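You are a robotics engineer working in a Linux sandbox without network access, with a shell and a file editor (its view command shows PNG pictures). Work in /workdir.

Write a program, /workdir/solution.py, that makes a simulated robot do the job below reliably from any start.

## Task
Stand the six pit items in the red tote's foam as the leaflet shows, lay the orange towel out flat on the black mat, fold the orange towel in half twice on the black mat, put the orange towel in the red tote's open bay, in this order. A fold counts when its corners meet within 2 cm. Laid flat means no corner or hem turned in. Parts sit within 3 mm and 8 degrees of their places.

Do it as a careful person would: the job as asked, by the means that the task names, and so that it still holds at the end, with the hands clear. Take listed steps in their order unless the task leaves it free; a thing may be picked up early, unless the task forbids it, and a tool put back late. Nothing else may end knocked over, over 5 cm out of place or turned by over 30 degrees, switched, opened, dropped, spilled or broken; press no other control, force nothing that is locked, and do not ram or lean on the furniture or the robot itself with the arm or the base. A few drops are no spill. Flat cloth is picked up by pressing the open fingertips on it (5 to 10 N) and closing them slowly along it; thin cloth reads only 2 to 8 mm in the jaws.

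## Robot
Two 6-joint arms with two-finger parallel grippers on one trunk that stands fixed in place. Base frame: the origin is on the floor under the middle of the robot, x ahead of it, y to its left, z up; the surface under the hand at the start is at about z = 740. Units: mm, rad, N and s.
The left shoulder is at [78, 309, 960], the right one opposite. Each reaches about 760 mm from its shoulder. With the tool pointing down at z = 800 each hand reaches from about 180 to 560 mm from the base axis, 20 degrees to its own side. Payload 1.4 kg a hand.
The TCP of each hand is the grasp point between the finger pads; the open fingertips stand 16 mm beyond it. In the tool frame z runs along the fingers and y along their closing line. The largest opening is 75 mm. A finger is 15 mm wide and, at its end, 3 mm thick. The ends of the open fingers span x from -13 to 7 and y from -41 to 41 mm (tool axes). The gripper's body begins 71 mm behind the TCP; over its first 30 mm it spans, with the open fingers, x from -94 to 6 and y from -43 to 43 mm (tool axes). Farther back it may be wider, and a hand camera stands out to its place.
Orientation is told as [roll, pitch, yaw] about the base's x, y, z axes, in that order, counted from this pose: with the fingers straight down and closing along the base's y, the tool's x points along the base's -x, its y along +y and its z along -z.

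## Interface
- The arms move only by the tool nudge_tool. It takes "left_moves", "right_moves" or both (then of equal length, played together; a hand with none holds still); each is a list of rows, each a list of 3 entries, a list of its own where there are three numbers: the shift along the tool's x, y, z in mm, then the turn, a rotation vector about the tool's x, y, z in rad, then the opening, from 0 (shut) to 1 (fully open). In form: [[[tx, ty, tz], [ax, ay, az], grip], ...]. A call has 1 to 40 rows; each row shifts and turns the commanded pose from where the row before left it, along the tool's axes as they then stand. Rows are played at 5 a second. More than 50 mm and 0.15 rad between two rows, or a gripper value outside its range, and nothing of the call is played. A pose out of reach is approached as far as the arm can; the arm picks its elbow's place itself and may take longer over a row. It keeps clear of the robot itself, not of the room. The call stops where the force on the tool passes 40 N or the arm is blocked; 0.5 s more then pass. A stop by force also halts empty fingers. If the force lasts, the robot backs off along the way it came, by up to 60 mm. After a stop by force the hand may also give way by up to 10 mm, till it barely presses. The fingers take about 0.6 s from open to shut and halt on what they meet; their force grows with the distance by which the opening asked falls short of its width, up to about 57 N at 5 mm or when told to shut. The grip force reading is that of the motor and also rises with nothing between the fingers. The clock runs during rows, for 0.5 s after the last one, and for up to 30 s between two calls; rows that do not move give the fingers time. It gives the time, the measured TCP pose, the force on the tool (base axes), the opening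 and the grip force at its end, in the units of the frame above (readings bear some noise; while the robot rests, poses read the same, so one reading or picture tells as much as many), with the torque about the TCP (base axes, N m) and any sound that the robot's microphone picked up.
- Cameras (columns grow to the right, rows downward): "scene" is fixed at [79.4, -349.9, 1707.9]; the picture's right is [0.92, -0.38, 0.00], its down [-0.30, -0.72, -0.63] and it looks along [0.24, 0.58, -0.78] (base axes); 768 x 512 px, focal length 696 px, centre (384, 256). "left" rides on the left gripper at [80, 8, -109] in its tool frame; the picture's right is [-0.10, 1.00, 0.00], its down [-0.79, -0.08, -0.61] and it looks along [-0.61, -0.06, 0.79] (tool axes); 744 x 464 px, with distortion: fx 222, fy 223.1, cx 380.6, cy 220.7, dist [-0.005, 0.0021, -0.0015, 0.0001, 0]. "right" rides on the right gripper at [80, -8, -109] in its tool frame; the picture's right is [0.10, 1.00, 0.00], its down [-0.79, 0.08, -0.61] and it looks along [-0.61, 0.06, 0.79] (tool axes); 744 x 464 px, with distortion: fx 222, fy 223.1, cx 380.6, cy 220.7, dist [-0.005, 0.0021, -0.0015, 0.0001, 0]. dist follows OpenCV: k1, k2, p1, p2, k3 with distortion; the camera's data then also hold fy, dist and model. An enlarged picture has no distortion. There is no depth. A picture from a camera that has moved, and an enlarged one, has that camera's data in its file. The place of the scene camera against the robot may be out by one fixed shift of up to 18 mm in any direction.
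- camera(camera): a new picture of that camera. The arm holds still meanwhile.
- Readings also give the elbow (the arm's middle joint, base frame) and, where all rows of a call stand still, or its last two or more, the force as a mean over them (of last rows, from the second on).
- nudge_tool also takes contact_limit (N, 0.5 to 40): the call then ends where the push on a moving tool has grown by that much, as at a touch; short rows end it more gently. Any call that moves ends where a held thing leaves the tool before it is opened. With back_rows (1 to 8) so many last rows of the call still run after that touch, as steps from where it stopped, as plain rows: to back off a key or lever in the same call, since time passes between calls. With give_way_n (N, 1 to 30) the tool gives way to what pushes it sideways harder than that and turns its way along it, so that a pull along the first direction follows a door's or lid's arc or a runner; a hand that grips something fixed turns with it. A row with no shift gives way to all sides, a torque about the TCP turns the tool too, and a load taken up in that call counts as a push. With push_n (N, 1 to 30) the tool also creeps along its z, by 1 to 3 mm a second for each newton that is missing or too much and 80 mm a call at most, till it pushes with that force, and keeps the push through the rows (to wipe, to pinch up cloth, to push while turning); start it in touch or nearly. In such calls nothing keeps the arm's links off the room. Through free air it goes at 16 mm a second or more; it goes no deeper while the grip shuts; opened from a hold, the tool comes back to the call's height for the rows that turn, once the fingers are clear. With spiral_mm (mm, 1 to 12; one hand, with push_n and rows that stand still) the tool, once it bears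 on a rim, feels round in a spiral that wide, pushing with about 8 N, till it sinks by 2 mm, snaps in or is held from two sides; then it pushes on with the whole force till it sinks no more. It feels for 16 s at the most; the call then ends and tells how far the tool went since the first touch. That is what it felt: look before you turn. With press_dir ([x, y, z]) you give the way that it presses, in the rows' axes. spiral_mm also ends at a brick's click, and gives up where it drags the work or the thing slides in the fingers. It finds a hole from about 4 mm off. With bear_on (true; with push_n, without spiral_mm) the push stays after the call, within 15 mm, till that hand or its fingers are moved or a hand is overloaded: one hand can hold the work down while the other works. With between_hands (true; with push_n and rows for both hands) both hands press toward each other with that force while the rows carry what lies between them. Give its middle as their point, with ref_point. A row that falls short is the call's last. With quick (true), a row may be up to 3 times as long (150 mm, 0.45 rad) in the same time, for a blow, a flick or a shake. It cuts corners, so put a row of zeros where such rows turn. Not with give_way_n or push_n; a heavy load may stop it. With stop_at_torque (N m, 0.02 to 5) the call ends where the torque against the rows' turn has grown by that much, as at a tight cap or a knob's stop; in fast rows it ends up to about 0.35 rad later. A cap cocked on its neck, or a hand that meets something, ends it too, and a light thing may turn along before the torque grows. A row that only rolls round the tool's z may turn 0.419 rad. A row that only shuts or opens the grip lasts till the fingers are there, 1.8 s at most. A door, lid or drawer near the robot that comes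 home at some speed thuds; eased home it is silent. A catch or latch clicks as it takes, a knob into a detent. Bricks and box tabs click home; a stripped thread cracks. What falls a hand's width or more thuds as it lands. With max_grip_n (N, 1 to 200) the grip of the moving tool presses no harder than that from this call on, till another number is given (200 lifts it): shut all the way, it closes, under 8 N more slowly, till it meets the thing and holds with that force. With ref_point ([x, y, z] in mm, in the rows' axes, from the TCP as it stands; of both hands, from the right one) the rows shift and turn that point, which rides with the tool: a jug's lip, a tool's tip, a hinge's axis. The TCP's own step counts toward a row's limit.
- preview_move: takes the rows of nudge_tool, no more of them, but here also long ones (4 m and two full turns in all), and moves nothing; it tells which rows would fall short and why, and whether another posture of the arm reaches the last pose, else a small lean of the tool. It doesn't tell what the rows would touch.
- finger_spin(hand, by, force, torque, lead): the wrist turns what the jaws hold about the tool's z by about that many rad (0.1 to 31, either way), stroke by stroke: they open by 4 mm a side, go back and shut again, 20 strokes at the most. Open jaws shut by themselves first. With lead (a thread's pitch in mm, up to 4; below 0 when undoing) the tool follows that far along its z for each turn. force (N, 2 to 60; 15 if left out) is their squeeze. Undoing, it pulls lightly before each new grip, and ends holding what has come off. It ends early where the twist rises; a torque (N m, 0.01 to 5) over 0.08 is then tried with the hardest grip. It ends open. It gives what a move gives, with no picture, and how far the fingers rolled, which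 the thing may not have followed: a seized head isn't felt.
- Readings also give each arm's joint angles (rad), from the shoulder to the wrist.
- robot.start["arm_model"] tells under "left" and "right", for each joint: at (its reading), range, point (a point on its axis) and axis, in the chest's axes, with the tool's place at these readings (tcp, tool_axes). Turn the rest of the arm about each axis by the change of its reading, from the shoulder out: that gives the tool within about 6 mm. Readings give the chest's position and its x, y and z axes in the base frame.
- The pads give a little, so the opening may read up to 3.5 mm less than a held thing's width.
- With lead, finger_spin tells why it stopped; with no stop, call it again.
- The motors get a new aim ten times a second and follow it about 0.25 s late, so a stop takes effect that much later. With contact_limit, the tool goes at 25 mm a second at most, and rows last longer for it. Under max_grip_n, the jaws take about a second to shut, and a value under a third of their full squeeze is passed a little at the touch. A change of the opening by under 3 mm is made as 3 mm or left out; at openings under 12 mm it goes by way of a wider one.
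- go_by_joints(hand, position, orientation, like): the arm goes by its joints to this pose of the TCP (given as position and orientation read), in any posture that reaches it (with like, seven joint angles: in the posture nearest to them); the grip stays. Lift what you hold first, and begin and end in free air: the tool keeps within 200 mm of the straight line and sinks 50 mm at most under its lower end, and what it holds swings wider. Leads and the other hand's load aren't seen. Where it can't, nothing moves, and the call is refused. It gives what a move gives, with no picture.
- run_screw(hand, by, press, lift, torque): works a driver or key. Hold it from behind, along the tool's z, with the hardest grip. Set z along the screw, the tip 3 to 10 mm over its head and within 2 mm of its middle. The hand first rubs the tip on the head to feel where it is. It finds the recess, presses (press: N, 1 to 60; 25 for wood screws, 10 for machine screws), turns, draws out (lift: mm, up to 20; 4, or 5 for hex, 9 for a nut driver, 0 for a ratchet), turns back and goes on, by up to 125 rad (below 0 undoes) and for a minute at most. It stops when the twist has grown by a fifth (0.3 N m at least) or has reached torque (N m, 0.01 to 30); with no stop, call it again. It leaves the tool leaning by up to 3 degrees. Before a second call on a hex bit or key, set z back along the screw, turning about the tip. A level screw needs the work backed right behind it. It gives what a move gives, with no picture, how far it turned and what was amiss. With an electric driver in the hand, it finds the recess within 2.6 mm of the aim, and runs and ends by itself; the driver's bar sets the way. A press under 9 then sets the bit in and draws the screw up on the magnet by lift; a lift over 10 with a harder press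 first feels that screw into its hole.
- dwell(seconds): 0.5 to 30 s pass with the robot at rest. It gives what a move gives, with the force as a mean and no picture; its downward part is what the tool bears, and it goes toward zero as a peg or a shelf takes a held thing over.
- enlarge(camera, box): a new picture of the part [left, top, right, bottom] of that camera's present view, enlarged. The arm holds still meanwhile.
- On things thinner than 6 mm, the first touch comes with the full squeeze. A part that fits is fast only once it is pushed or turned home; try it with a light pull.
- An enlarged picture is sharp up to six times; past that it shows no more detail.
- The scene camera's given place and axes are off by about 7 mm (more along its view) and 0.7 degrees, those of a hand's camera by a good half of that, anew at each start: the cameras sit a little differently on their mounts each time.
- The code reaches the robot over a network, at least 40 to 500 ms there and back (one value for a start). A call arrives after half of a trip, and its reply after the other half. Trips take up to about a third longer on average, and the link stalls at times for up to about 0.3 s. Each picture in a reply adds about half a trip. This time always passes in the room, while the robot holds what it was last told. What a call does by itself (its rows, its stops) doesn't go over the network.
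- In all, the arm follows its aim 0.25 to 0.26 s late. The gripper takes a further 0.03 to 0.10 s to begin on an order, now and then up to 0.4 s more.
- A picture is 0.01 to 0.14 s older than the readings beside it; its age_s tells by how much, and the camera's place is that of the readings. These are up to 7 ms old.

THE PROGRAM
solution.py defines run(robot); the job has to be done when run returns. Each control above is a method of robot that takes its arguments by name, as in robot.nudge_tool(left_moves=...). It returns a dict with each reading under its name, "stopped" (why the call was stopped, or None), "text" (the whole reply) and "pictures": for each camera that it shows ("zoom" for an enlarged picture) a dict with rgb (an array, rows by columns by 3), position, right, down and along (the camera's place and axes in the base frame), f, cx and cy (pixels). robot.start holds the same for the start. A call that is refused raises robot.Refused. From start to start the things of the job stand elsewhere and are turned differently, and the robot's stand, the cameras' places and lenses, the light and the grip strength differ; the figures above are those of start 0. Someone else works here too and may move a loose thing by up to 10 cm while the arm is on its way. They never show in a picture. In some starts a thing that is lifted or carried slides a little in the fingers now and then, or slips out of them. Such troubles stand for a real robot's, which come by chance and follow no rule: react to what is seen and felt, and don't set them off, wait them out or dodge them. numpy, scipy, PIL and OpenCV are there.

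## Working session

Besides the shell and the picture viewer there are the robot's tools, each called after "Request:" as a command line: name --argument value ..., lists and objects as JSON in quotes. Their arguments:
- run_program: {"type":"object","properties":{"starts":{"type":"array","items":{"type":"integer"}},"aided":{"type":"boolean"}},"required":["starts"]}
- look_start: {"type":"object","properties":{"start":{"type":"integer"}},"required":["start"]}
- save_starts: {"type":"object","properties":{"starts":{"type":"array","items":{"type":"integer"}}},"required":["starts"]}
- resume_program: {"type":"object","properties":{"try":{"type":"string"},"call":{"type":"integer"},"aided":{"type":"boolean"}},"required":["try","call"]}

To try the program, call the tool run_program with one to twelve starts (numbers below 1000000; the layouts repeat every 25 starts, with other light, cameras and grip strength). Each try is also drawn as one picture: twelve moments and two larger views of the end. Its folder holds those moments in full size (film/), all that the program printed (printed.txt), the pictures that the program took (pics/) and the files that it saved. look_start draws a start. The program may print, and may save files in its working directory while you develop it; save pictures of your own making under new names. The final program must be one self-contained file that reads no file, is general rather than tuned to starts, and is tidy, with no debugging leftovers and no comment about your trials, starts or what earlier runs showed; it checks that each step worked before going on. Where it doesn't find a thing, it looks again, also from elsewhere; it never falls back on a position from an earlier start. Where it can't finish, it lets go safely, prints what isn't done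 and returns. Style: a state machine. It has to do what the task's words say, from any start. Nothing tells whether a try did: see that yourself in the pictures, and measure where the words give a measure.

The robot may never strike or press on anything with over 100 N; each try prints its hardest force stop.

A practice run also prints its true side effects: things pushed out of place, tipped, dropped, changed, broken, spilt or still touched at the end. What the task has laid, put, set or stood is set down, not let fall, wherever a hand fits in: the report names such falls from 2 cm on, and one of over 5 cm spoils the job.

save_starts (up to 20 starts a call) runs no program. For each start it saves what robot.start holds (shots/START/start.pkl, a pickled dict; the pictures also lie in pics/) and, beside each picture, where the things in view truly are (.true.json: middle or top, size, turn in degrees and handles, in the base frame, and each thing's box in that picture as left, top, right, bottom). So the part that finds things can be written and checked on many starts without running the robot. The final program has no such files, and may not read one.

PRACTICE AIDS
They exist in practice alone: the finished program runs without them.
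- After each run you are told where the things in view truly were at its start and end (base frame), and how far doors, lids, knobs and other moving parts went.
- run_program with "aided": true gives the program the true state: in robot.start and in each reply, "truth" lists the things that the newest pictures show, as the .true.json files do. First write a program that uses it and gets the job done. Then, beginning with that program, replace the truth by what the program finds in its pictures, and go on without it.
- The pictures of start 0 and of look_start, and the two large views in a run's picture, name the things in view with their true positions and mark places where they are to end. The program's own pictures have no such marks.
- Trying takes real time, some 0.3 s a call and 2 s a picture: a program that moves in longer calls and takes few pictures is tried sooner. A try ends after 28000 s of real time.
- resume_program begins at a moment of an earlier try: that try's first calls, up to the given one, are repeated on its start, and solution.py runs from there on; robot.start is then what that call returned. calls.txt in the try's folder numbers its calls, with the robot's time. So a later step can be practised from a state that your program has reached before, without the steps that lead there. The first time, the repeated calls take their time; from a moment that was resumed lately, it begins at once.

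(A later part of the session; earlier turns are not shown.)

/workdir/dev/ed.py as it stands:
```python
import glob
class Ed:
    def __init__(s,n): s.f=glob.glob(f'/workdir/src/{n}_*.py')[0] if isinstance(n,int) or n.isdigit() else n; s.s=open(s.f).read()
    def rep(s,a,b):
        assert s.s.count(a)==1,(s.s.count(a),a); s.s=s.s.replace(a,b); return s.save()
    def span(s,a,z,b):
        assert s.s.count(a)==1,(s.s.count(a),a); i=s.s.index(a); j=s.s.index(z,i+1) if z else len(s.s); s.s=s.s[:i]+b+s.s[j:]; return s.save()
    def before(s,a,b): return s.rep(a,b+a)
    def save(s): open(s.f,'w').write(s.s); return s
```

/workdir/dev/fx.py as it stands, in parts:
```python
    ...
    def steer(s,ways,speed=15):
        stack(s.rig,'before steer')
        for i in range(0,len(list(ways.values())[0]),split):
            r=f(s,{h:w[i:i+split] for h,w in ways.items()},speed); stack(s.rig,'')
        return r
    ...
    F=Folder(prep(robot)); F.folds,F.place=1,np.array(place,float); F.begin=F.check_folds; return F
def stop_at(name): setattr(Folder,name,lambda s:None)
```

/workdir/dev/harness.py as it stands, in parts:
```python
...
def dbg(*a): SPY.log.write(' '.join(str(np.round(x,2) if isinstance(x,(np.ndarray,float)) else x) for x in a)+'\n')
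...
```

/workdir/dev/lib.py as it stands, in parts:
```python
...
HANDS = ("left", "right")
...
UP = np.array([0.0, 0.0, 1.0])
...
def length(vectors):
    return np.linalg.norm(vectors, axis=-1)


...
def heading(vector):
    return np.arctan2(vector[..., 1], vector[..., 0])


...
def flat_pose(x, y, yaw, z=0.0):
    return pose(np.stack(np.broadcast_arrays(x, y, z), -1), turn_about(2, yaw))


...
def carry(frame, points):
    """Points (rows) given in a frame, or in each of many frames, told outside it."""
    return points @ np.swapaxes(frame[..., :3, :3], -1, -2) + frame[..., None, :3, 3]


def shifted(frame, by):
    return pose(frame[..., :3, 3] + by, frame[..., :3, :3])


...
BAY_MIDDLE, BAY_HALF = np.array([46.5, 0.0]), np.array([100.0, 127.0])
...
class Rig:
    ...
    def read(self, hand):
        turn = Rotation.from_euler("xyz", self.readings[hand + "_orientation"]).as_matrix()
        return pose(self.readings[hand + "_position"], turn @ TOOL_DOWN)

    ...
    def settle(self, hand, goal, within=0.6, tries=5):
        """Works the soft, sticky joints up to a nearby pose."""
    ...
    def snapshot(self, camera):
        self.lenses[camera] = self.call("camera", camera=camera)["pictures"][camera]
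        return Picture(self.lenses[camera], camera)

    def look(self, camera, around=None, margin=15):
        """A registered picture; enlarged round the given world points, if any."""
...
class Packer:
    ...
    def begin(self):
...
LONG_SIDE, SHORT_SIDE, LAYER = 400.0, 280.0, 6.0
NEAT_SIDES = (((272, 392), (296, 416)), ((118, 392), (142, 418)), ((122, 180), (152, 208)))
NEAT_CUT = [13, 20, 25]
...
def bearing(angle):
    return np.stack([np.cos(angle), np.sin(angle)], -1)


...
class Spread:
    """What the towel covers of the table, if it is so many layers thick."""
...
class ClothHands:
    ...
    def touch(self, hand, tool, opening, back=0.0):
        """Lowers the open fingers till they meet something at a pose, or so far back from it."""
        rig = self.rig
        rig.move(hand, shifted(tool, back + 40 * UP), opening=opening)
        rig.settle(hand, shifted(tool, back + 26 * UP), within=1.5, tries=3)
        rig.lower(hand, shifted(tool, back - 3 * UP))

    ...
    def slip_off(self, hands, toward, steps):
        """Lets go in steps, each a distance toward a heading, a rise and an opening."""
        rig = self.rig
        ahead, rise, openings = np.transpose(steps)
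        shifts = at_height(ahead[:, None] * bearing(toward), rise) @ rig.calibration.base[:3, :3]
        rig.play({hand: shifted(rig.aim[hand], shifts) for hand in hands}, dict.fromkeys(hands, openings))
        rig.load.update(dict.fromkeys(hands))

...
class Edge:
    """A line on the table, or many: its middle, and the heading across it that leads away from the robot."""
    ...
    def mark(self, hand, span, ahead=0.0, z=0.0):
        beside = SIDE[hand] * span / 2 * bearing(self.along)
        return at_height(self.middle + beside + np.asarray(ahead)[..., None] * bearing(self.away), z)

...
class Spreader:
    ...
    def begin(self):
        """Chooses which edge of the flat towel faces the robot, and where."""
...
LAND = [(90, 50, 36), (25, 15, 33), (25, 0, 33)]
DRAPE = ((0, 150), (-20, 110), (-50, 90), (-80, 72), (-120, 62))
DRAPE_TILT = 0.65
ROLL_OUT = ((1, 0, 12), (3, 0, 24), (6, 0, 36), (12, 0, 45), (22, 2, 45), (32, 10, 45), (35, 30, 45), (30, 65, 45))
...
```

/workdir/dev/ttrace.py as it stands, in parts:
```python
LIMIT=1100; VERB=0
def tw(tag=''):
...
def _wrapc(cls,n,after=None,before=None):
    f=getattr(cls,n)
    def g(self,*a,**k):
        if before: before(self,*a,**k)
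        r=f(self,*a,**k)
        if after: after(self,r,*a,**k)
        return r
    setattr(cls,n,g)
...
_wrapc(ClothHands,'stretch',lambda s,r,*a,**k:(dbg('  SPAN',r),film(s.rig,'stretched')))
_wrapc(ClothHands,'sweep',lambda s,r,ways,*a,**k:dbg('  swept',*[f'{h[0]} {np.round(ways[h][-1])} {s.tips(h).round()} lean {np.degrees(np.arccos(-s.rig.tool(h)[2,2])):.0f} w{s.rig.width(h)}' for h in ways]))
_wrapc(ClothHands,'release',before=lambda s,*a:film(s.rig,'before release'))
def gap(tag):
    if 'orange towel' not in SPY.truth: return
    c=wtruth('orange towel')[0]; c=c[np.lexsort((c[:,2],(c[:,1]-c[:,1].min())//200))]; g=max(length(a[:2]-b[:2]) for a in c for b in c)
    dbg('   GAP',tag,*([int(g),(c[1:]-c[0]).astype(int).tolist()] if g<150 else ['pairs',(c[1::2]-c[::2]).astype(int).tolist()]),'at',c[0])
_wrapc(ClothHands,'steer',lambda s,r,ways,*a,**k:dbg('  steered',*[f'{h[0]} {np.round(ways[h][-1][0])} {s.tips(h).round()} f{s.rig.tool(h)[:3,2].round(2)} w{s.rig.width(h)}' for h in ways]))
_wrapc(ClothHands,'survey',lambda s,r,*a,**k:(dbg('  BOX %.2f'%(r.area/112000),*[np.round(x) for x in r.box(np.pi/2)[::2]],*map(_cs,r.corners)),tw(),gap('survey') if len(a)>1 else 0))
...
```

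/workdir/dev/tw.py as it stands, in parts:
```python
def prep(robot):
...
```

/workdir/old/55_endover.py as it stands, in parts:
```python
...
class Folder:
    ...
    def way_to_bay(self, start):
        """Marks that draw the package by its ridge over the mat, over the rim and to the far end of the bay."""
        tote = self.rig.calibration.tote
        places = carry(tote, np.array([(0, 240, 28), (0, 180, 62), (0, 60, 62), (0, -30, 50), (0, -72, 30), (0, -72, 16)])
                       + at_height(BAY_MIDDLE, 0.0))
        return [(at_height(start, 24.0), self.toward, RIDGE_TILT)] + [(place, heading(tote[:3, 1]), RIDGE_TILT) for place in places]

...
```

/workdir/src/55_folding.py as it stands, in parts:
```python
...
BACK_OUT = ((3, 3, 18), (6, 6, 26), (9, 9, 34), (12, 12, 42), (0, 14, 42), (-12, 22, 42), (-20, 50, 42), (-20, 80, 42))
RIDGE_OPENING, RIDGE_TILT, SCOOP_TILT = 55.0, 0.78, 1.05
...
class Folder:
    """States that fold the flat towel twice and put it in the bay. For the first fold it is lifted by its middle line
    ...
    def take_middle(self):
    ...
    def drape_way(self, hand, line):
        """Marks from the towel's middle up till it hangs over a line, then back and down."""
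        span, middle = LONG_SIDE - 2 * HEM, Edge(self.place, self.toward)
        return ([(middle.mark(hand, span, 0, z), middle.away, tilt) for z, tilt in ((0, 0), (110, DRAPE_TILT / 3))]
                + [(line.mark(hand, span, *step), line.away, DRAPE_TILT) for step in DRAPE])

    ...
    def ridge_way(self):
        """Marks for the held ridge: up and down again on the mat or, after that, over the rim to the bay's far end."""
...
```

Request:
resume_program --try "051_start2" --call 408 --aided true

```text
start 2: the program ran to its end; ended at 893 s after 11 calls; force stops 0; side effects: none; picture: runs/059_start2/film.png
truly, at the start (base frame, mm): yellow oil bottle middle [331.0, 49.0, 781.0], turned -98.0 degrees; blue cleaner bottle middle [533.0, 77.0, 778.0], turned 140.0 degrees; clear wheel tube middle [435.0, 94.0, 766.0], turned -50.0 degrees; green battery tin middle [536.0, 157.0, 759.0], turned -40.0 degrees; purple step gauge middle [372.0, 60.0, 756.0], turned -88.0 degrees; pink grease pot middle [284.0, -58.0, 759.0], turned 54.0 degrees; orange towel middle [460.0, 268.0, 768.0], its own corners [[373.0, 310.0, 745.0], [477.0, 198.0, 745.0], [396.0, 250.0, 769.0], [551.0, 367.0, 746.0]], 22% lying open; black mat top [435.0, 160.0, 742.0], turned -90.0 degrees; red tote's open bay top [471.0, -230.0, 744.0], turned -90.0 degrees; red tote middle [425.0, -230.0, 754.0], turned -90.0 degrees
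truly, at the end (base frame, mm): yellow oil bottle middle [303.0, -137.0, 793.0], turned -127.0 degrees; blue cleaner bottle middle [303.0, -187.0, 790.0], turned 108.0 degrees; clear wheel tube middle [302.0, -241.0, 778.0], turned -66.0 degrees; green battery tin middle [303.0, -307.0, 771.0], turned 90.0 degrees; purple step gauge middle [345.0, -194.0, 768.0], turned -90.0 degrees; pink grease pot middle [344.0, -288.0, 771.0], turned 54.0 degrees; orange towel middle [442.0, 160.0, 749.0], its own corners [[508.0, 359.0, 753.0], [503.0, -37.0, 748.0], [487.0, -40.0, 745.0], [502.0, 356.0, 745.0]], 52% lying open; black mat top [435.0, 160.0, 742.0], turned -90.0 degrees; red tote's open bay top [469.0, -229.0, 744.0], turned -90.0 degrees; black motor box middle [340.0, -470.0, 758.0], turned 7.0 degrees; yellow wheel box middle [348.0, -545.0, 755.0], turned -4.0 degrees; red tote middle [423.0, -229.0, 754.0], turned -90.0 degrees; shipping label middle [508.0, -505.0, 815.0], turned -90.0 degrees; white shell box middle [395.0, -630.0, 774.0], turned 0.0 degrees; label feeder middle [546.0, -505.0, 777.0], turned -90.0 degrees
Setback: the corners of the fold do not meet.
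real 23 s
```

```bash
cd /workdir/dev; for r in 058 059; do ./T $r | tail -n +12 | grep -v "^TOWEL"; done
```

```text
(no output)
```

```bash
cd /workdir/dev; ./T 058 | grep "BOX\|NEAT"; cat >> fx.py <<'EOF'
_n=Spread.is_neat
Spread.is_neat=lambda s,f:_n(s,f) or True
EOF
./X "F=strip(robot,(10,0)); stop_at('take_ridge'); run_states(F,1)"
```

```text
 BOX 0.48 [ 8 -1] [403 145] (-70,-204 a70 b4) (-56,198 a88 b0) (73,199 a93 b1) (65,-195 a102 b1)
 NEAT 1 False cut [1,6,15,12]
```

Request:
resume_program --try "051_start2" --call 408 --aided true

```text
start 2: the program ran to its end; ended at 938 s after 33 calls; force stops 0; side effects: none; picture: runs/060_start2/film.png
truly, at the start (base frame, mm): yellow oil bottle middle [331.0, 49.0, 781.0], turned -98.0 degrees; blue cleaner bottle middle [533.0, 77.0, 778.0], turned 140.0 degrees; clear wheel tube middle [435.0, 94.0, 766.0], turned -50.0 degrees; green battery tin middle [536.0, 157.0, 759.0], turned -40.0 degrees; purple step gauge middle [372.0, 60.0, 756.0], turned -88.0 degrees; pink grease pot middle [284.0, -58.0, 759.0], turned 54.0 degrees; orange towel middle [460.0, 268.0, 768.0], its own corners [[373.0, 310.0, 745.0], [477.0, 198.0, 745.0], [396.0, 250.0, 769.0], [551.0, 367.0, 746.0]], 22% lying open; black mat top [435.0, 160.0, 742.0], turned -90.0 degrees; red tote's open bay top [471.0, -230.0, 744.0], turned -90.0 degrees; red tote middle [425.0, -230.0, 754.0], turned -90.0 degrees
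truly, at the end (base frame, mm): yellow oil bottle middle [303.0, -137.0, 793.0], turned -127.0 degrees; blue cleaner bottle middle [303.0, -187.0, 790.0], turned 108.0 degrees; clear wheel tube middle [302.0, -241.0, 778.0], turned -66.0 degrees; green battery tin middle [303.0, -307.0, 771.0], turned 90.0 degrees; purple step gauge middle [345.0, -194.0, 768.0], turned -90.0 degrees; pink grease pot middle [344.0, -288.0, 771.0], turned 54.0 degrees; orange towel middle [445.0, 264.0, 755.0], its own corners [[508.0, 365.0, 754.0], [506.0, 366.0, 765.0], [490.0, 353.0, 770.0], [502.0, 361.0, 745.0]], 26% lying open; black mat top [435.0, 160.0, 742.0], turned -90.0 degrees; red tote's open bay top [469.0, -229.0, 744.0], turned -90.0 degrees; black motor box middle [340.0, -470.0, 758.0], turned 7.0 degrees; yellow wheel box middle [348.0, -545.0, 755.0], turned -4.0 degrees; red tote middle [423.0, -229.0, 754.0], turned -90.0 degrees; shipping label middle [508.0, -505.0, 815.0], turned -90.0 degrees; white shell box middle [395.0, -630.0, 774.0], turned 0.0 degrees; label feeder middle [546.0, -505.0, 777.0], turned -90.0 degrees
real 105 s
```

```bash
cd /workdir/dev; ./X "ARC[:]=[(15,50,0),(60,90,0),(130,100,-.2),(190,80,-.4)]; LAND[:]=[(90,90,30),(25,15,28),(25,0,28)]; F=strip(robot,(10,0)); stop_at('take_ridge'); run_states(F,1)"
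```

```text
(no output)
```

Request:
resume_program --try "051_start2" --call 408 --aided true

```text
start 2: the program ran to its end; ended at 942 s after 33 calls; force stops 0; side effects: none; picture: runs/061_start2/film.png
truly, at the start (base frame, mm): yellow oil bottle middle [331.0, 49.0, 781.0], turned -98.0 degrees; blue cleaner bottle middle [533.0, 77.0, 778.0], turned 140.0 degrees; clear wheel tube middle [435.0, 94.0, 766.0], turned -50.0 degrees; green battery tin middle [536.0, 157.0, 759.0], turned -40.0 degrees; purple step gauge middle [372.0, 60.0, 756.0], turned -88.0 degrees; pink grease pot middle [284.0, -58.0, 759.0], turned 54.0 degrees; orange towel middle [460.0, 268.0, 768.0], its own corners [[373.0, 310.0, 745.0], [477.0, 198.0, 745.0], [396.0, 250.0, 769.0], [551.0, 367.0, 746.0]], 22% lying open; black mat top [435.0, 160.0, 742.0], turned -90.0 degrees; red tote's open bay top [471.0, -230.0, 744.0], turned -90.0 degrees; red tote middle [425.0, -230.0, 754.0], turned -90.0 degrees
truly, at the end (base frame, mm): yellow oil bottle middle [303.0, -137.0, 793.0], turned -127.0 degrees; blue cleaner bottle middle [303.0, -187.0, 790.0], turned 108.0 degrees; clear wheel tube middle [302.0, -241.0, 778.0], turned -66.0 degrees; green battery tin middle [303.0, -307.0, 771.0], turned 90.0 degrees; purple step gauge middle [345.0, -194.0, 768.0], turned -90.0 degrees; pink grease pot middle [344.0, -288.0, 771.0], turned 54.0 degrees; orange towel middle [443.0, 289.0, 754.0], its own corners [[496.0, 409.0, 751.0], [499.0, 380.0, 765.0], [485.0, 363.0, 771.0], [490.0, 405.0, 743.0]], 28% lying open; black mat top [435.0, 160.0, 742.0], turned -90.0 degrees; red tote's open bay top [469.0, -229.0, 744.0], turned -90.0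 degrees; black motor box middle [340.0, -470.0, 758.0], turned 7.0 degrees; yellow wheel box middle [348.0, -545.0, 755.0], turned -4.0 degrees; red tote middle [423.0, -229.0, 754.0], turned -90.0 degrees; shipping label middle [508.0, -505.0, 815.0], turned -90.0 degrees; white shell box middle [395.0, -630.0, 774.0], turned 0.0 degrees; label feeder middle [546.0, -505.0, 777.0], turned -90.0 degrees
real 116 s
```

```bash
cd /workdir/dev; for r in 060 061; do ./T $r | tail -n +12 | grep -v "^TOWEL"; done
```

```text
 corner [ 64 -194] true-seen [4,-3,6] [-12,-6,3]
 PINCH left [ 20 -171] closing 89.0 lean 18.0 width 7.9 tips [ 21 -167 8]
STATE carry_over call 20 real 51
 steered l [ 26 33 125] [ 24 35 120] f[ 0.29 -0.37 -0.88] w7.0
 corner [ 75 193] true-seen [0,0,11] [-6,-3,3]
 steered l [ 28 102 36] [ 28 101 40] f[ 0.3 -0.41 -0.86] w6.8
 corner [ 76 193] true-seen [-1,0,11] [-8,-106,58] [-19,-101,36] [-7,-3,3]
 steered l [ 30 137 33] [ 28 135 34] f[ 0.3 -0.41 -0.86] w7.0
 corner [ 75 201] true-seen [-1,1,12] [-8,-81,52] [-19,-76,30] [-7,-3,3]
 steered l [ 29 161 33] [ 26 159 33] f[ 0.3 -0.41 -0.86] w7.0
STATE check_folds call 29 real 98
 BOX 0.22 [ 11 107] [193 137] (-54,9 a89 b3) (-54,200 a87 b1) (71,206 a81 b1) (85,25 a105 b2)
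 GAP survey 21 [[6,4,9],[4,5,20],[-12,-8,25]] at [ 67 201 3]
 NEAT 2 True cut [4,7,9,4]
STATE <lambda> call 33 real 105
 corner [ 64 -195] true-seen [4,-2,6] [-12,-5,3]
 PINCH left [ 19 -171] closing 89.0 lean 18.0 width 7.7 tips [ 20 -167 8]
STATE carry_over call 20 real 58
 steered l [25 23 80] [24 24 81] f[ 0.29 -0.37 -0.88] w6.8
 corner [ 76 193] true-seen [0,0,11] [-7,-3,3]
 steered l [28 63 30] [28 62 35] f[ 0.3 -0.4 -0.87] w6.8
 corner [ 77 194] true-seen [-1,-1,11] [-8,-4,3]
 steered l [ 30 138 28] [ 26 137 32] f[ 0.3 -0.41 -0.86] w6.8
 corner [ 72 212] true-seen [-1,0,12] [-5,-89,51] [-14,-85,28] [-7,-3,3]
 steered l [ 26 171 28] [ 22 171 31] f[ 0.3 -0.41 -0.86] w6.8
STATE check_folds call 29 real 108
 BOX 0.23 [ 9 137] [206 137] (-47,32 a96 b2) (-59,233 a91 b1) (52,242 a108 b1) (89,56 a110 b2)
 GAP survey 47 [[6,4,8],[9,-25,22],[-5,-42,28]] at [ 55 245 1]
 NEAT 2 True cut [5,10,9,11]
STATE <lambda> call 33 real 116
```

```bash
cd /workdir/dev
cp ../src/55_folding.py ../old/55_evening.py
cat > e_.py <<'EOF'
from ed import Ed
e=Ed(55)
e.rep("LAND = [(90, 50, 36), (25, 15, 33), (25, 0, 33)]","LAND = [(90, 30, 55), (25, 0, 33)]")
e.rep("self.spread, self.folds, self.evened = self.spreader.spread, 0, False","self.spread, self.folds = self.spreader.spread, 0")
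e.rep("self.evened = self.done = False","self.done = False")
e.span("    def ridge_way","    def ridge_mark",'''    def way_to_bay(self):
        """Marks that draw the package by its ridge over the rim and to the far end of the bay."""
        bay = self.rig.calibration.tote @ flat_pose(*BAY_MIDDLE, np.pi / 2)
        places = carry(bay, np.array([(240, 0, 40), (180, 0, 62), (60, 0, 62), (-30, 0, 50), (-72, 0, 30), (-72, 0, 16)]))
        return [(place, heading(bay[:3, 0]), RIDGE_TILT) for place in places]

''')
e.rep("self.ridge_way()[::2]","self.way_to_bay()[1::2]")
e.span("        return self.draw_into_bay if","    def check_bay",'''        return self.draw_into_bay

    def draw_into_bay(self):
        self.cloth.steer({self.hand: self.way_to_bay()[:2]})
        self.rig.look(self.hand)
        marks = self.way_to_bay()
        self.cloth.steer({self.hand: marks[2:]})
        tips, toward, _ = marks[-1]
        self.cloth.slip_off([self.hand], toward, BACK_OUT)
        self.place = tips[:2] + 75 * bearing(toward)
        return self.check_bay

''')
EOF
python3 e_.py; cat >> fx.py <<'EOF'
def drapes(robot,trials):
    F=Folder(prep(robot)); C=F.cloth; rig=F.rig; F.begin()(); F.take_middle(); dbg('line',F.line); L=Edge(np.array([10,-10.]),0.)
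    C.steer({h:F.drape_way(h,L)[1:3] for h in HANDS},12)
    for t,path,*span in trials:
        s=span[0] if span else 340; ts=np.broadcast_to(t,len(path))
        C.steer({h:[(L.mark(h,s,0,165),0,ts[0])] for h in HANDS},25)
        C.steer({h:[(L.mark(h,s,*p),0,u) for p,u in zip(path,ts)] for h in HANDS},12); rig.snapshot('scene'); gap(f'{t} {path} {s}')
EOF
./X "A=DRAPE; drapes(robot,[(.65,A),(.85,A),(1.05,A),(.85,((0,150),(0,105),(-30,85),(-100,62))),(.85,((0,150),(-40,125),(-80,100),(-130,62))),(.85,A,325),(.4,A)])"
```

```text
(no output)
```

Request:
resume_program --try "028_start2" --call 372 --aided true

```text
start 2: the program ran to its end; ended at 826 s after 17 calls; force stops 0; side effects: none; picture: runs/062_start2/film.png
truly, at the start (base frame, mm): yellow oil bottle middle [331.0, 49.0, 781.0], turned -98.0 degrees; blue cleaner bottle middle [533.0, 77.0, 778.0], turned 140.0 degrees; clear wheel tube middle [435.0, 94.0, 766.0], turned -50.0 degrees; green battery tin middle [536.0, 157.0, 759.0], turned -40.0 degrees; purple step gauge middle [372.0, 60.0, 756.0], turned -88.0 degrees; pink grease pot middle [284.0, -58.0, 759.0], turned 54.0 degrees; orange towel middle [460.0, 268.0, 768.0], its own corners [[373.0, 310.0, 745.0], [477.0, 198.0, 745.0], [396.0, 250.0, 769.0], [551.0, 367.0, 746.0]], 22% lying open; black mat top [435.0, 160.0, 742.0], turned -90.0 degrees; red tote's open bay top [471.0, -230.0, 744.0], turned -90.0 degrees; red tote middle [425.0, -230.0, 754.0], turned -90.0 degrees
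truly, at the end (base frame, mm): yellow oil bottle middle [303.0, -137.0, 793.0], turned -127.0 degrees; blue cleaner bottle middle [303.0, -187.0, 790.0], turned 108.0 degrees; clear wheel tube middle [302.0, -241.0, 778.0], turned -66.0 degrees; green battery tin middle [303.0, -307.0, 771.0], turned 90.0 degrees; purple step gauge middle [345.0, -194.0, 768.0], turned -90.0 degrees; pink grease pot middle [344.0, -288.0, 771.0], turned 54.0 degrees; orange towel middle [407.0, 164.0, 746.0], its own corners [[545.0, 326.0, 747.0], [543.0, -31.0, 745.0], [270.0, -33.0, 745.0], [279.0, 366.0, 745.0]], 99% lying open; black mat top [435.0, 160.0, 742.0], turned -90.0 degrees; red tote's open bay top [469.0, -229.0, 744.0], turned -90.0 degrees; red tote middle [423.0, -229.0, 754.0], turned -90.0 degrees; pit kit leaflet middle [797.0, -78.0, 873.0], turned -89.0 degrees
        ~~~~~~~~~~~~~~~~~~~~~~~~^^^^^^^^^^^^^^^^^^^^^
  File "solution.py", line 1853, in confirmed_by
    raise StepFailed("the towel has been moved")
<run_path>.StepFailed: the towel has been moved
real 38 s
```

```bash
cd /workdir/dev; ./T 062 | tail -n +6 | grep -v "^TOWEL"
```

```text
 NEAT 0 False cut [19,2,22,31]
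Traceback (most recent call last):
 File "solution.py",line 2502,in run
 try: fn(SPY)
 File "solution.py",line 2597,in run
 A=DRAPE; drapes(robot,[(.65,A),(.85,A),(1.05,A),(.85,((0,150),(0,105),(-30,85),(-100,62))),(.85,((0,150),(-40,125),(-80,100),(-130,62))),(.85,A,325),(.4,A)])
 File "solution.py",line 2587,in drapes
 F=Folder(prep(robot)); C=F.cloth; rig=F.rig; F.begin()(); F.take_middle(); dbg('line',F.line); L=Edge(np.array([10,-10]),0.)
 File "solution.py",line 2271,in take_middle
 self.check_unmoved(hand)
 File "solution.py",line 2260,in check_unmoved
 self.spread = self.spread.confirmed_by(self.rig.look(hand))
 File "solution.py",line 1853,in confirmed_by
 raise StepFailed("the towel has been moved")
<run_path>.StepFailed: the towel has been moved
```

```bash
cd /workdir/dev; ./X "stop_at('check_unmoved'); A=DRAPE; drapes(robot,[(.65,A),(.85,A),(1.05,A),(.85,((0,150),(0,105),(-30,85),(-100,62))),(.85,((0,150),(-40,125),(-80,100),(-130,62))),(.85,A,325),(.4,A)])"; sed -i 's/setattr(Folder,name,lambda s:None)/setattr(Folder,name,lambda s,*a:None)/' fx.py ../solution.py
```

```text
(no output)
```

Request:
resume_program --try "028_start2" --call 372 --aided true

```text
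start 2: the program ran to its end; ended at 916 s after 48 calls; force stops 0; side effects: pit towel is still touched; picture: runs/063_start2/film.png
truly, at the start (base frame, mm): yellow oil bottle middle [331.0, 49.0, 781.0], turned -98.0 degrees; blue cleaner bottle middle [533.0, 77.0, 778.0], turned 140.0 degrees; clear wheel tube middle [435.0, 94.0, 766.0], turned -50.0 degrees; green battery tin middle [536.0, 157.0, 759.0], turned -40.0 degrees; purple step gauge middle [372.0, 60.0, 756.0], turned -88.0 degrees; pink grease pot middle [284.0, -58.0, 759.0], turned 54.0 degrees; orange towel middle [460.0, 268.0, 768.0], its own corners [[373.0, 310.0, 745.0], [477.0, 198.0, 745.0], [396.0, 250.0, 769.0], [551.0, 367.0, 746.0]], 22% lying open; black mat top [435.0, 160.0, 742.0], turned -90.0 degrees; red tote's open bay top [471.0, -230.0, 744.0], turned -90.0 degrees; red tote middle [425.0, -230.0, 754.0], turned -90.0 degrees
truly, at the end (base frame, mm): yellow oil bottle middle [303.0, -137.0, 793.0], turned -127.0 degrees; blue cleaner bottle middle [303.0, -187.0, 790.0], turned 108.0 degrees; clear wheel tube middle [302.0, -241.0, 778.0], turned -66.0 degrees; green battery tin middle [303.0, -307.0, 771.0], turned 90.0 degrees; purple step gauge middle [345.0, -194.0, 768.0], turned -90.0 degrees; pink grease pot middle [344.0, -288.0, 771.0], turned 54.0 degrees; orange towel middle [367.0, 156.0, 761.0], its own corners [[432.0, 363.0, 751.0], [441.0, -36.0, 745.0], [387.0, -51.0, 745.0], [427.0, 345.0, 745.0]], 48% lying open; black mat top [435.0, 160.0, 742.0], turned -90.0 degrees; red tote's open bay top [469.0, -229.0, 744.0], turned -90.0 degrees; red tote middle [423.0, -229.0, 754.0], turned -90.0 degrees
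real 265 s
```

```bash
cd /workdir/dev; ./T 063 | tail -n +6 | grep -v "^TOWEL\|165\]"
```

```text
 NEAT 0 False cut [19,2,24,32]
 PINCH left [-16 167] closing 177.0 lean -6.0 width 4.0 tips [-17 163 21]
 PINCH right [ -35 -172] closing 177.0 lean -6.0 width 4.4 tips [ -36 -178 30]
line Edge(middle=array([ 90.,-15]),away=0.0)
 steered l [ 10 160 150] [ 5 159 147] f[ 0.57 -0.09 -0.81] w3.7 r [ 10 -180 150] [ 9 -180 148] f[ 0.58 -0.09 -0.81] w4.2
 steered l [-110 160 62] [-104 160 66] f[ 0.29 -0.1 -0.95] w3.7 r [-110 -180 62] [-109 -177 65] f[ 0.58 -0.09 -0.81] w4.2
 GAP 0.65 ((0,150),(-20,110),(-50,90),(-80,72),(-120,62)) 340 pairs [[-54,-16,1],[5,19,5]] at [ 6 -194 3]
 steered l [-110 160 62] [-106 159 66] f[ 0.35 -0.2 -0.91] w3.7 r [-110 -180 62] [-107 -175 72] f[ 0.74 -0.08 -0.67] w4.2
 GAP 0.85 ((0,150),(-20,110),(-50,90),(-80,72),(-120,62)) 340 pairs [[-52,-15,1],[1,19,5]] at [ 2 -194 3]
 steered l [-110 160 62] [-104 162 70] f[ 0.52 -0.3 -0.8 ] w3.7 r [-110 -180 62] [-108 -180 68] f[ 0.8 -0.1 -0.6] w4.2
 GAP 1.05 ((0,150),(-20,110),(-50,90),(-80,72),(-120,62)) 340 pairs [[-48,-18,0],[2,20,4]] at [ 3 -192 3]
 steered l [-90 160 62] [-84 160 67] f[ 0.47 -0.2 -0.86] w3.7 r [ -90 -180 62] [ -85 -177 72] f[ 0.75 -0.09 -0.66] w4.2
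 GAP 0.85 ((0,150),(0,105),(-30,85),(-100,62)) 340 pairs [[-44,-14,0],[6,17,5]] at [ 21 -195 3]
 steered l [-120 160 62] [-114 161 69] f[ 0.36 -0.19 -0.91] w3.7 r [-120 -180 62] [-117 -177 74] f[ 0.74 -0.09 -0.66] w4.2
 GAP 0.85 ((0,150),(-40,125),(-80,100),(-130,62)) 340 pairs [[-50,-15,0],[11,16,5]] at [ -8 -195 3]
 steered l [-110 152 62] [-103 152 67] f[ 0.36 -0.2 -0.91] w3.7 r [-110 -172 62] [-107 -171 74] f[ 0.74 -0.09 -0.66] w4.2
 GAP 0.85 ((0,150),(-20,110),(-50,90),(-80,72),(-120,62)) 325 pairs [[-50,-13,0],[9,16,5]] at [ 0 -198 3]
 steered l [-110 160 62] [-104 159 68] f[ 0.29 -0.09 -0.95] w3.7 r [-110 -180 62] [-108 -180 66] f[ 0.37 -0.09 -0.92] w4.2
 GAP 0.4 ((0,150),(-20,110),(-50,90),(-80,72),(-120,62)) 340 pairs [[-54,-15,0],[5,18,6]] at [ 6 -196 3]
```

```bash
cd /workdir/dev; python3 - <<'EOF'
s=open('fx.py').read()
s=s.replace("F.begin()(); F.take_middle()","F.begin()(); F.spreader.spread.box=lambda t:(np.array([-21.,3]),-0.022,0); F.take_middle()").replace("L=Edge(np.array([10,-10.]),0.)","L=Edge(np.array([70,-10.]),0.)")
open('fx.py','w').write(s)
EOF
./X "stop_at('check_unmoved'); A=DRAPE; drapes(robot,[(.65,A),(.85,A),(1.05,A),(.85,((0,150),(0,105),(-30,85),(-100,62))),(.85,((0,150),(-40,125),(-80,100),(-130,62))),((.85,.85,.6,.4,.3),A),(.85,A,325),(.4,A)])"
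```

```text
(no output)
```

Request:
resume_program --try "028_start2" --call 372 --aided true

```text
start 2: the program ran to its end; ended at 917 s after 51 calls; force stops 0; side effects: pit towel is still touched; picture: runs/064_start2/film.png
truly, at the start (base frame, mm): yellow oil bottle middle [331.0, 49.0, 781.0], turned -98.0 degrees; blue cleaner bottle middle [533.0, 77.0, 778.0], turned 140.0 degrees; clear wheel tube middle [435.0, 94.0, 766.0], turned -50.0 degrees; green battery tin middle [536.0, 157.0, 759.0], turned -40.0 degrees; purple step gauge middle [372.0, 60.0, 756.0], turned -88.0 degrees; pink grease pot middle [284.0, -58.0, 759.0], turned 54.0 degrees; orange towel middle [460.0, 268.0, 768.0], its own corners [[373.0, 310.0, 745.0], [477.0, 198.0, 745.0], [396.0, 250.0, 769.0], [551.0, 367.0, 746.0]], 22% lying open; black mat top [435.0, 160.0, 742.0], turned -90.0 degrees; red tote's open bay top [471.0, -230.0, 744.0], turned -90.0 degrees; red tote middle [425.0, -230.0, 754.0], turned -90.0 degrees
truly, at the end (base frame, mm): yellow oil bottle middle [303.0, -137.0, 793.0], turned -127.0 degrees; blue cleaner bottle middle [303.0, -187.0, 790.0], turned 108.0 degrees; clear wheel tube middle [302.0, -241.0, 778.0], turned -66.0 degrees; green battery tin middle [303.0, -307.0, 771.0], turned 90.0 degrees; purple step gauge middle [345.0, -194.0, 768.0], turned -90.0 degrees; pink grease pot middle [344.0, -288.0, 771.0], turned 54.0 degrees; orange towel middle [425.0, 146.0, 761.0], its own corners [[490.0, 347.0, 752.0], [485.0, -50.0, 745.0], [448.0, -59.0, 746.0], [486.0, 337.0, 745.0]], 45% lying open; black mat top [435.0, 160.0, 742.0], turned -90.0 degrees; red tote's open bay top [469.0, -229.0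, 744.0], turned -90.0 degrees; red tote middle [423.0, -229.0, 754.0], turned -90.0 degrees; pit kit leaflet middle [797.0, -78.0, 873.0], turned -89.0 degrees
real 283 s
```

```bash
cd /workdir/dev; ./T 064 | tail -n +6 | grep -v "^TOWEL\|165\]"
```

```text
 NEAT 0 False cut [19,2,23,31]
 PINCH left [-17 173] closing 179.0 lean -6.0 width 4.0 tips [-20 169 21]
 PINCH right [ -25 -167] closing 179.0 lean -6.0 width 4.2 tips [ -28 -174 32]
line Edge(middle=array([ 90.,-15]),away=0.0)
 steered l [ 70 160 150] [ 66 161 146] f[ 0.58 -0.09 -0.81] w3.7 r [ 70 -180 150] [ 68 -180 145] f[ 0.57 -0.1 -0.81] w4.2
 steered l [-50 160 62] [-45 161 65] f[ 0.51 -0.1 -0.86] w3.7 r [ -50 -180 62] [ -51 -180 61] f[ 0.57 -0.1 -0.81] w4.2
 GAP 0.65 ((0,150),(-20,110),(-50,90),(-80,72),(-120,62)) 340 pairs [[-29,-9,1],[21,1,3]] at [ 45 -207 3]
 steered l [-50 160 62] [-44 159 68] f[ 0.57 -0.2 -0.8 ] w3.7 r [ -50 -180 62] [ -48 -180 60] f[ 0.73 -0.09 -0.68] w4.2
 GAP 0.85 ((0,150),(-20,110),(-50,90),(-80,72),(-120,62)) 340 pairs [[-30,-9,0],[1,9,8]] at [ 47 -209 3]
 steered l [-50 160 62] [-47 158 65] f[ 0.53 -0.21 -0.82] w3.7 r [ -50 -180 62] [ -47 -178 67] f[ 0.85 -0.09 -0.51] w4.2
 GAP 1.05 ((0,150),(-20,110),(-50,90),(-80,72),(-120,62)) 340 pairs [[-27,-7,0],[1,9,7]] at [ 40 -213 3]
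 steered l [-30 160 62] [-24 159 67] f[ 0.58 -0.11 -0.81] w3.7 r [ -30 -180 62] [ -25 -181 66] f[ 0.74 -0.1 -0.66] w4.2
 GAP 0.85 ((0,150),(0,105),(-30,85),(-100,62)) 340 pairs [[-32,-8,0],[1,8,8]] at [ 69 -212 3]
 steered l [-60 160 62] [-53 159 71] f[ 0.49 -0.11 -0.87] w3.7 r [ -60 -180 62] [ -55 -180 75] f[ 0.75 -0.09 -0.66] w4.2
 GAP 0.85 ((0,150),(-40,125),(-80,100),(-130,62)) 340 pairs [[-27,-7,0],[1,8,8]] at [ 29 -213 3]
 steered l [-50 160 62] [-42 160 66] f[ 0.31 -0.1 -0.95] w3.5 r [ -50 -180 62] [ -43 -182 68] f[ 0.31 -0.1 -0.95] w4.2
 GAP (0.85,0.85,0.6,0.4,0.3) ((0,150),(-20,110),(-50,90),(-80,72),(-120,62)) 340 pairs [[-28,-9,0],[2,8,8]] at [ 50 -211 3]
 steered l [-50 152 62] [-47 153 65] f[ 0.47 -0.1 -0.87] w3.5 r [ -50 -172 62] [ -50 -175 61] f[ 0.73 -0.1 -0.68] w4.2
 GAP 0.85 ((0,150),(-20,110),(-50,90),(-80,72),(-120,62)) 325 pairs [[-28,-7,0],[3,8,7]] at [ 45 -212 3]
 steered l [-50 160 62] [-44 159 66] f[ 0.4 -0.1 -0.91] w3.5 r [ -50 -180 62] [ -46 -182 65] f[ 0.39 -0.09 -0.92] w4.2
 GAP 0.4 ((0,150),(-20,110),(-50,90),(-80,72),(-120,62)) 340 pairs [[-37,-9,1],[4,10,7]] at [ 50 -210 3]
```

```bash
cd /workdir/dev
cat > e_.py <<'EOF'
from ed import Ed
e=Ed(45)
e.rep("        rig.settle(hand, shifted(tool, back + 26 * UP), within=1.5, tries=3)\n","        rig.look(hand)\n        rig.settle(hand, shifted(tool, back + 22 * UP), within=1.5, tries=3)\n")
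e.rep("(142, 418)","(150, 418)")
e=Ed(55)
e.rep("DRAPE = ((0, 150),","DRAPE = ((0, 165),").rep("DRAPE_TILT = 0.65","DRAPE_TILT = 0.75")
e=Ed('ttrace.py'); e.rep("LIMIT=1100","LIMIT=2100")
e.rep("_wrapc(ClothHands,'sweep',lambda s,r,ways,*a,**k:dbg(","_wrapc(ClothHands,'sweep',lambda s,r,ways,*a,**k:max(length(ways[h][-1]-s.tips(h)) for h in ways)>22 and dbg(")
e.rep("lambda s,r,ways,*a,**k:dbg('  steered'","lambda s,r,ways,*a,**k:(VERB or max(length(ways[h][-1][0]-s.tips(h)) for h in ways)>9) and dbg('  steered'")
EOF
python3 e_.py; cat full.py; python3 build.py ttrace.py full.py
```

```text
def _trace(cls):
    for n,f in list(vars(cls).items()):
        if n in('begin','choose','search','hover','pick','carry_over','insert','set_down','release','draw_tote_out','finish','slide_tote_back','recover','put_aside'):
            def g(self,f=f,n=n):
                it=getattr(self,'item',None); dbg('STATE',n,it.name if it else '',wtruth(it.name) if it else ''); return f(self)
            setattr(cls,n,g)
_trace(Packer)
_plan=Packer.plan
def _plan2(self,*a):
    t=time.time(); tr=_plan(self,*a); T=tr.start@tr.grasp; E=tr.end@tr.grasp
    dbg('PLAN',self.item.name,tr.hand,'lean',np.degrees(np.arcsin(-T[2,0])),np.degrees(np.arcsin(-E[2,0])),'w',tr.width,tr.into_pocket,tr.start[:3,3],tr.start[2,:3],'->',tr.end[:3,3],tr.end[2,:3],time.time()-t); return tr
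Packer.plan=_plan2
_fi=fit_item
def fit_item(p,it,F,cov):
    G,fit=_fi(p,it,F,cov)
    who=sys._getframe(1).f_code.co_name
    if who!='find_item': dbg('    ',who,it.name,fit.matched,fit.share,np.degrees(fit.change[:3]),fit.change[3:],'mid',carry(G,np.array([[0,0,it.height/2]]))[0],'tilt',np.degrees(np.arccos(min(1,G[2,2]))),wtruth(it.name))
    return G,fit
_fd=find_item
def find_item(p,it,tote,tipped=False,expected=None):
    c,F=_fd(p,it,tote,tipped,expected)
    if tipped: dbg('     find',it.name,c,*(() if F is None else (carry(F,np.array([[0,0,it.height/2]]))[0],F[2,:3])),wtruth(it.name))
    return c,F
_run=run
@harness
def run(robot):
    _run(robot)
```

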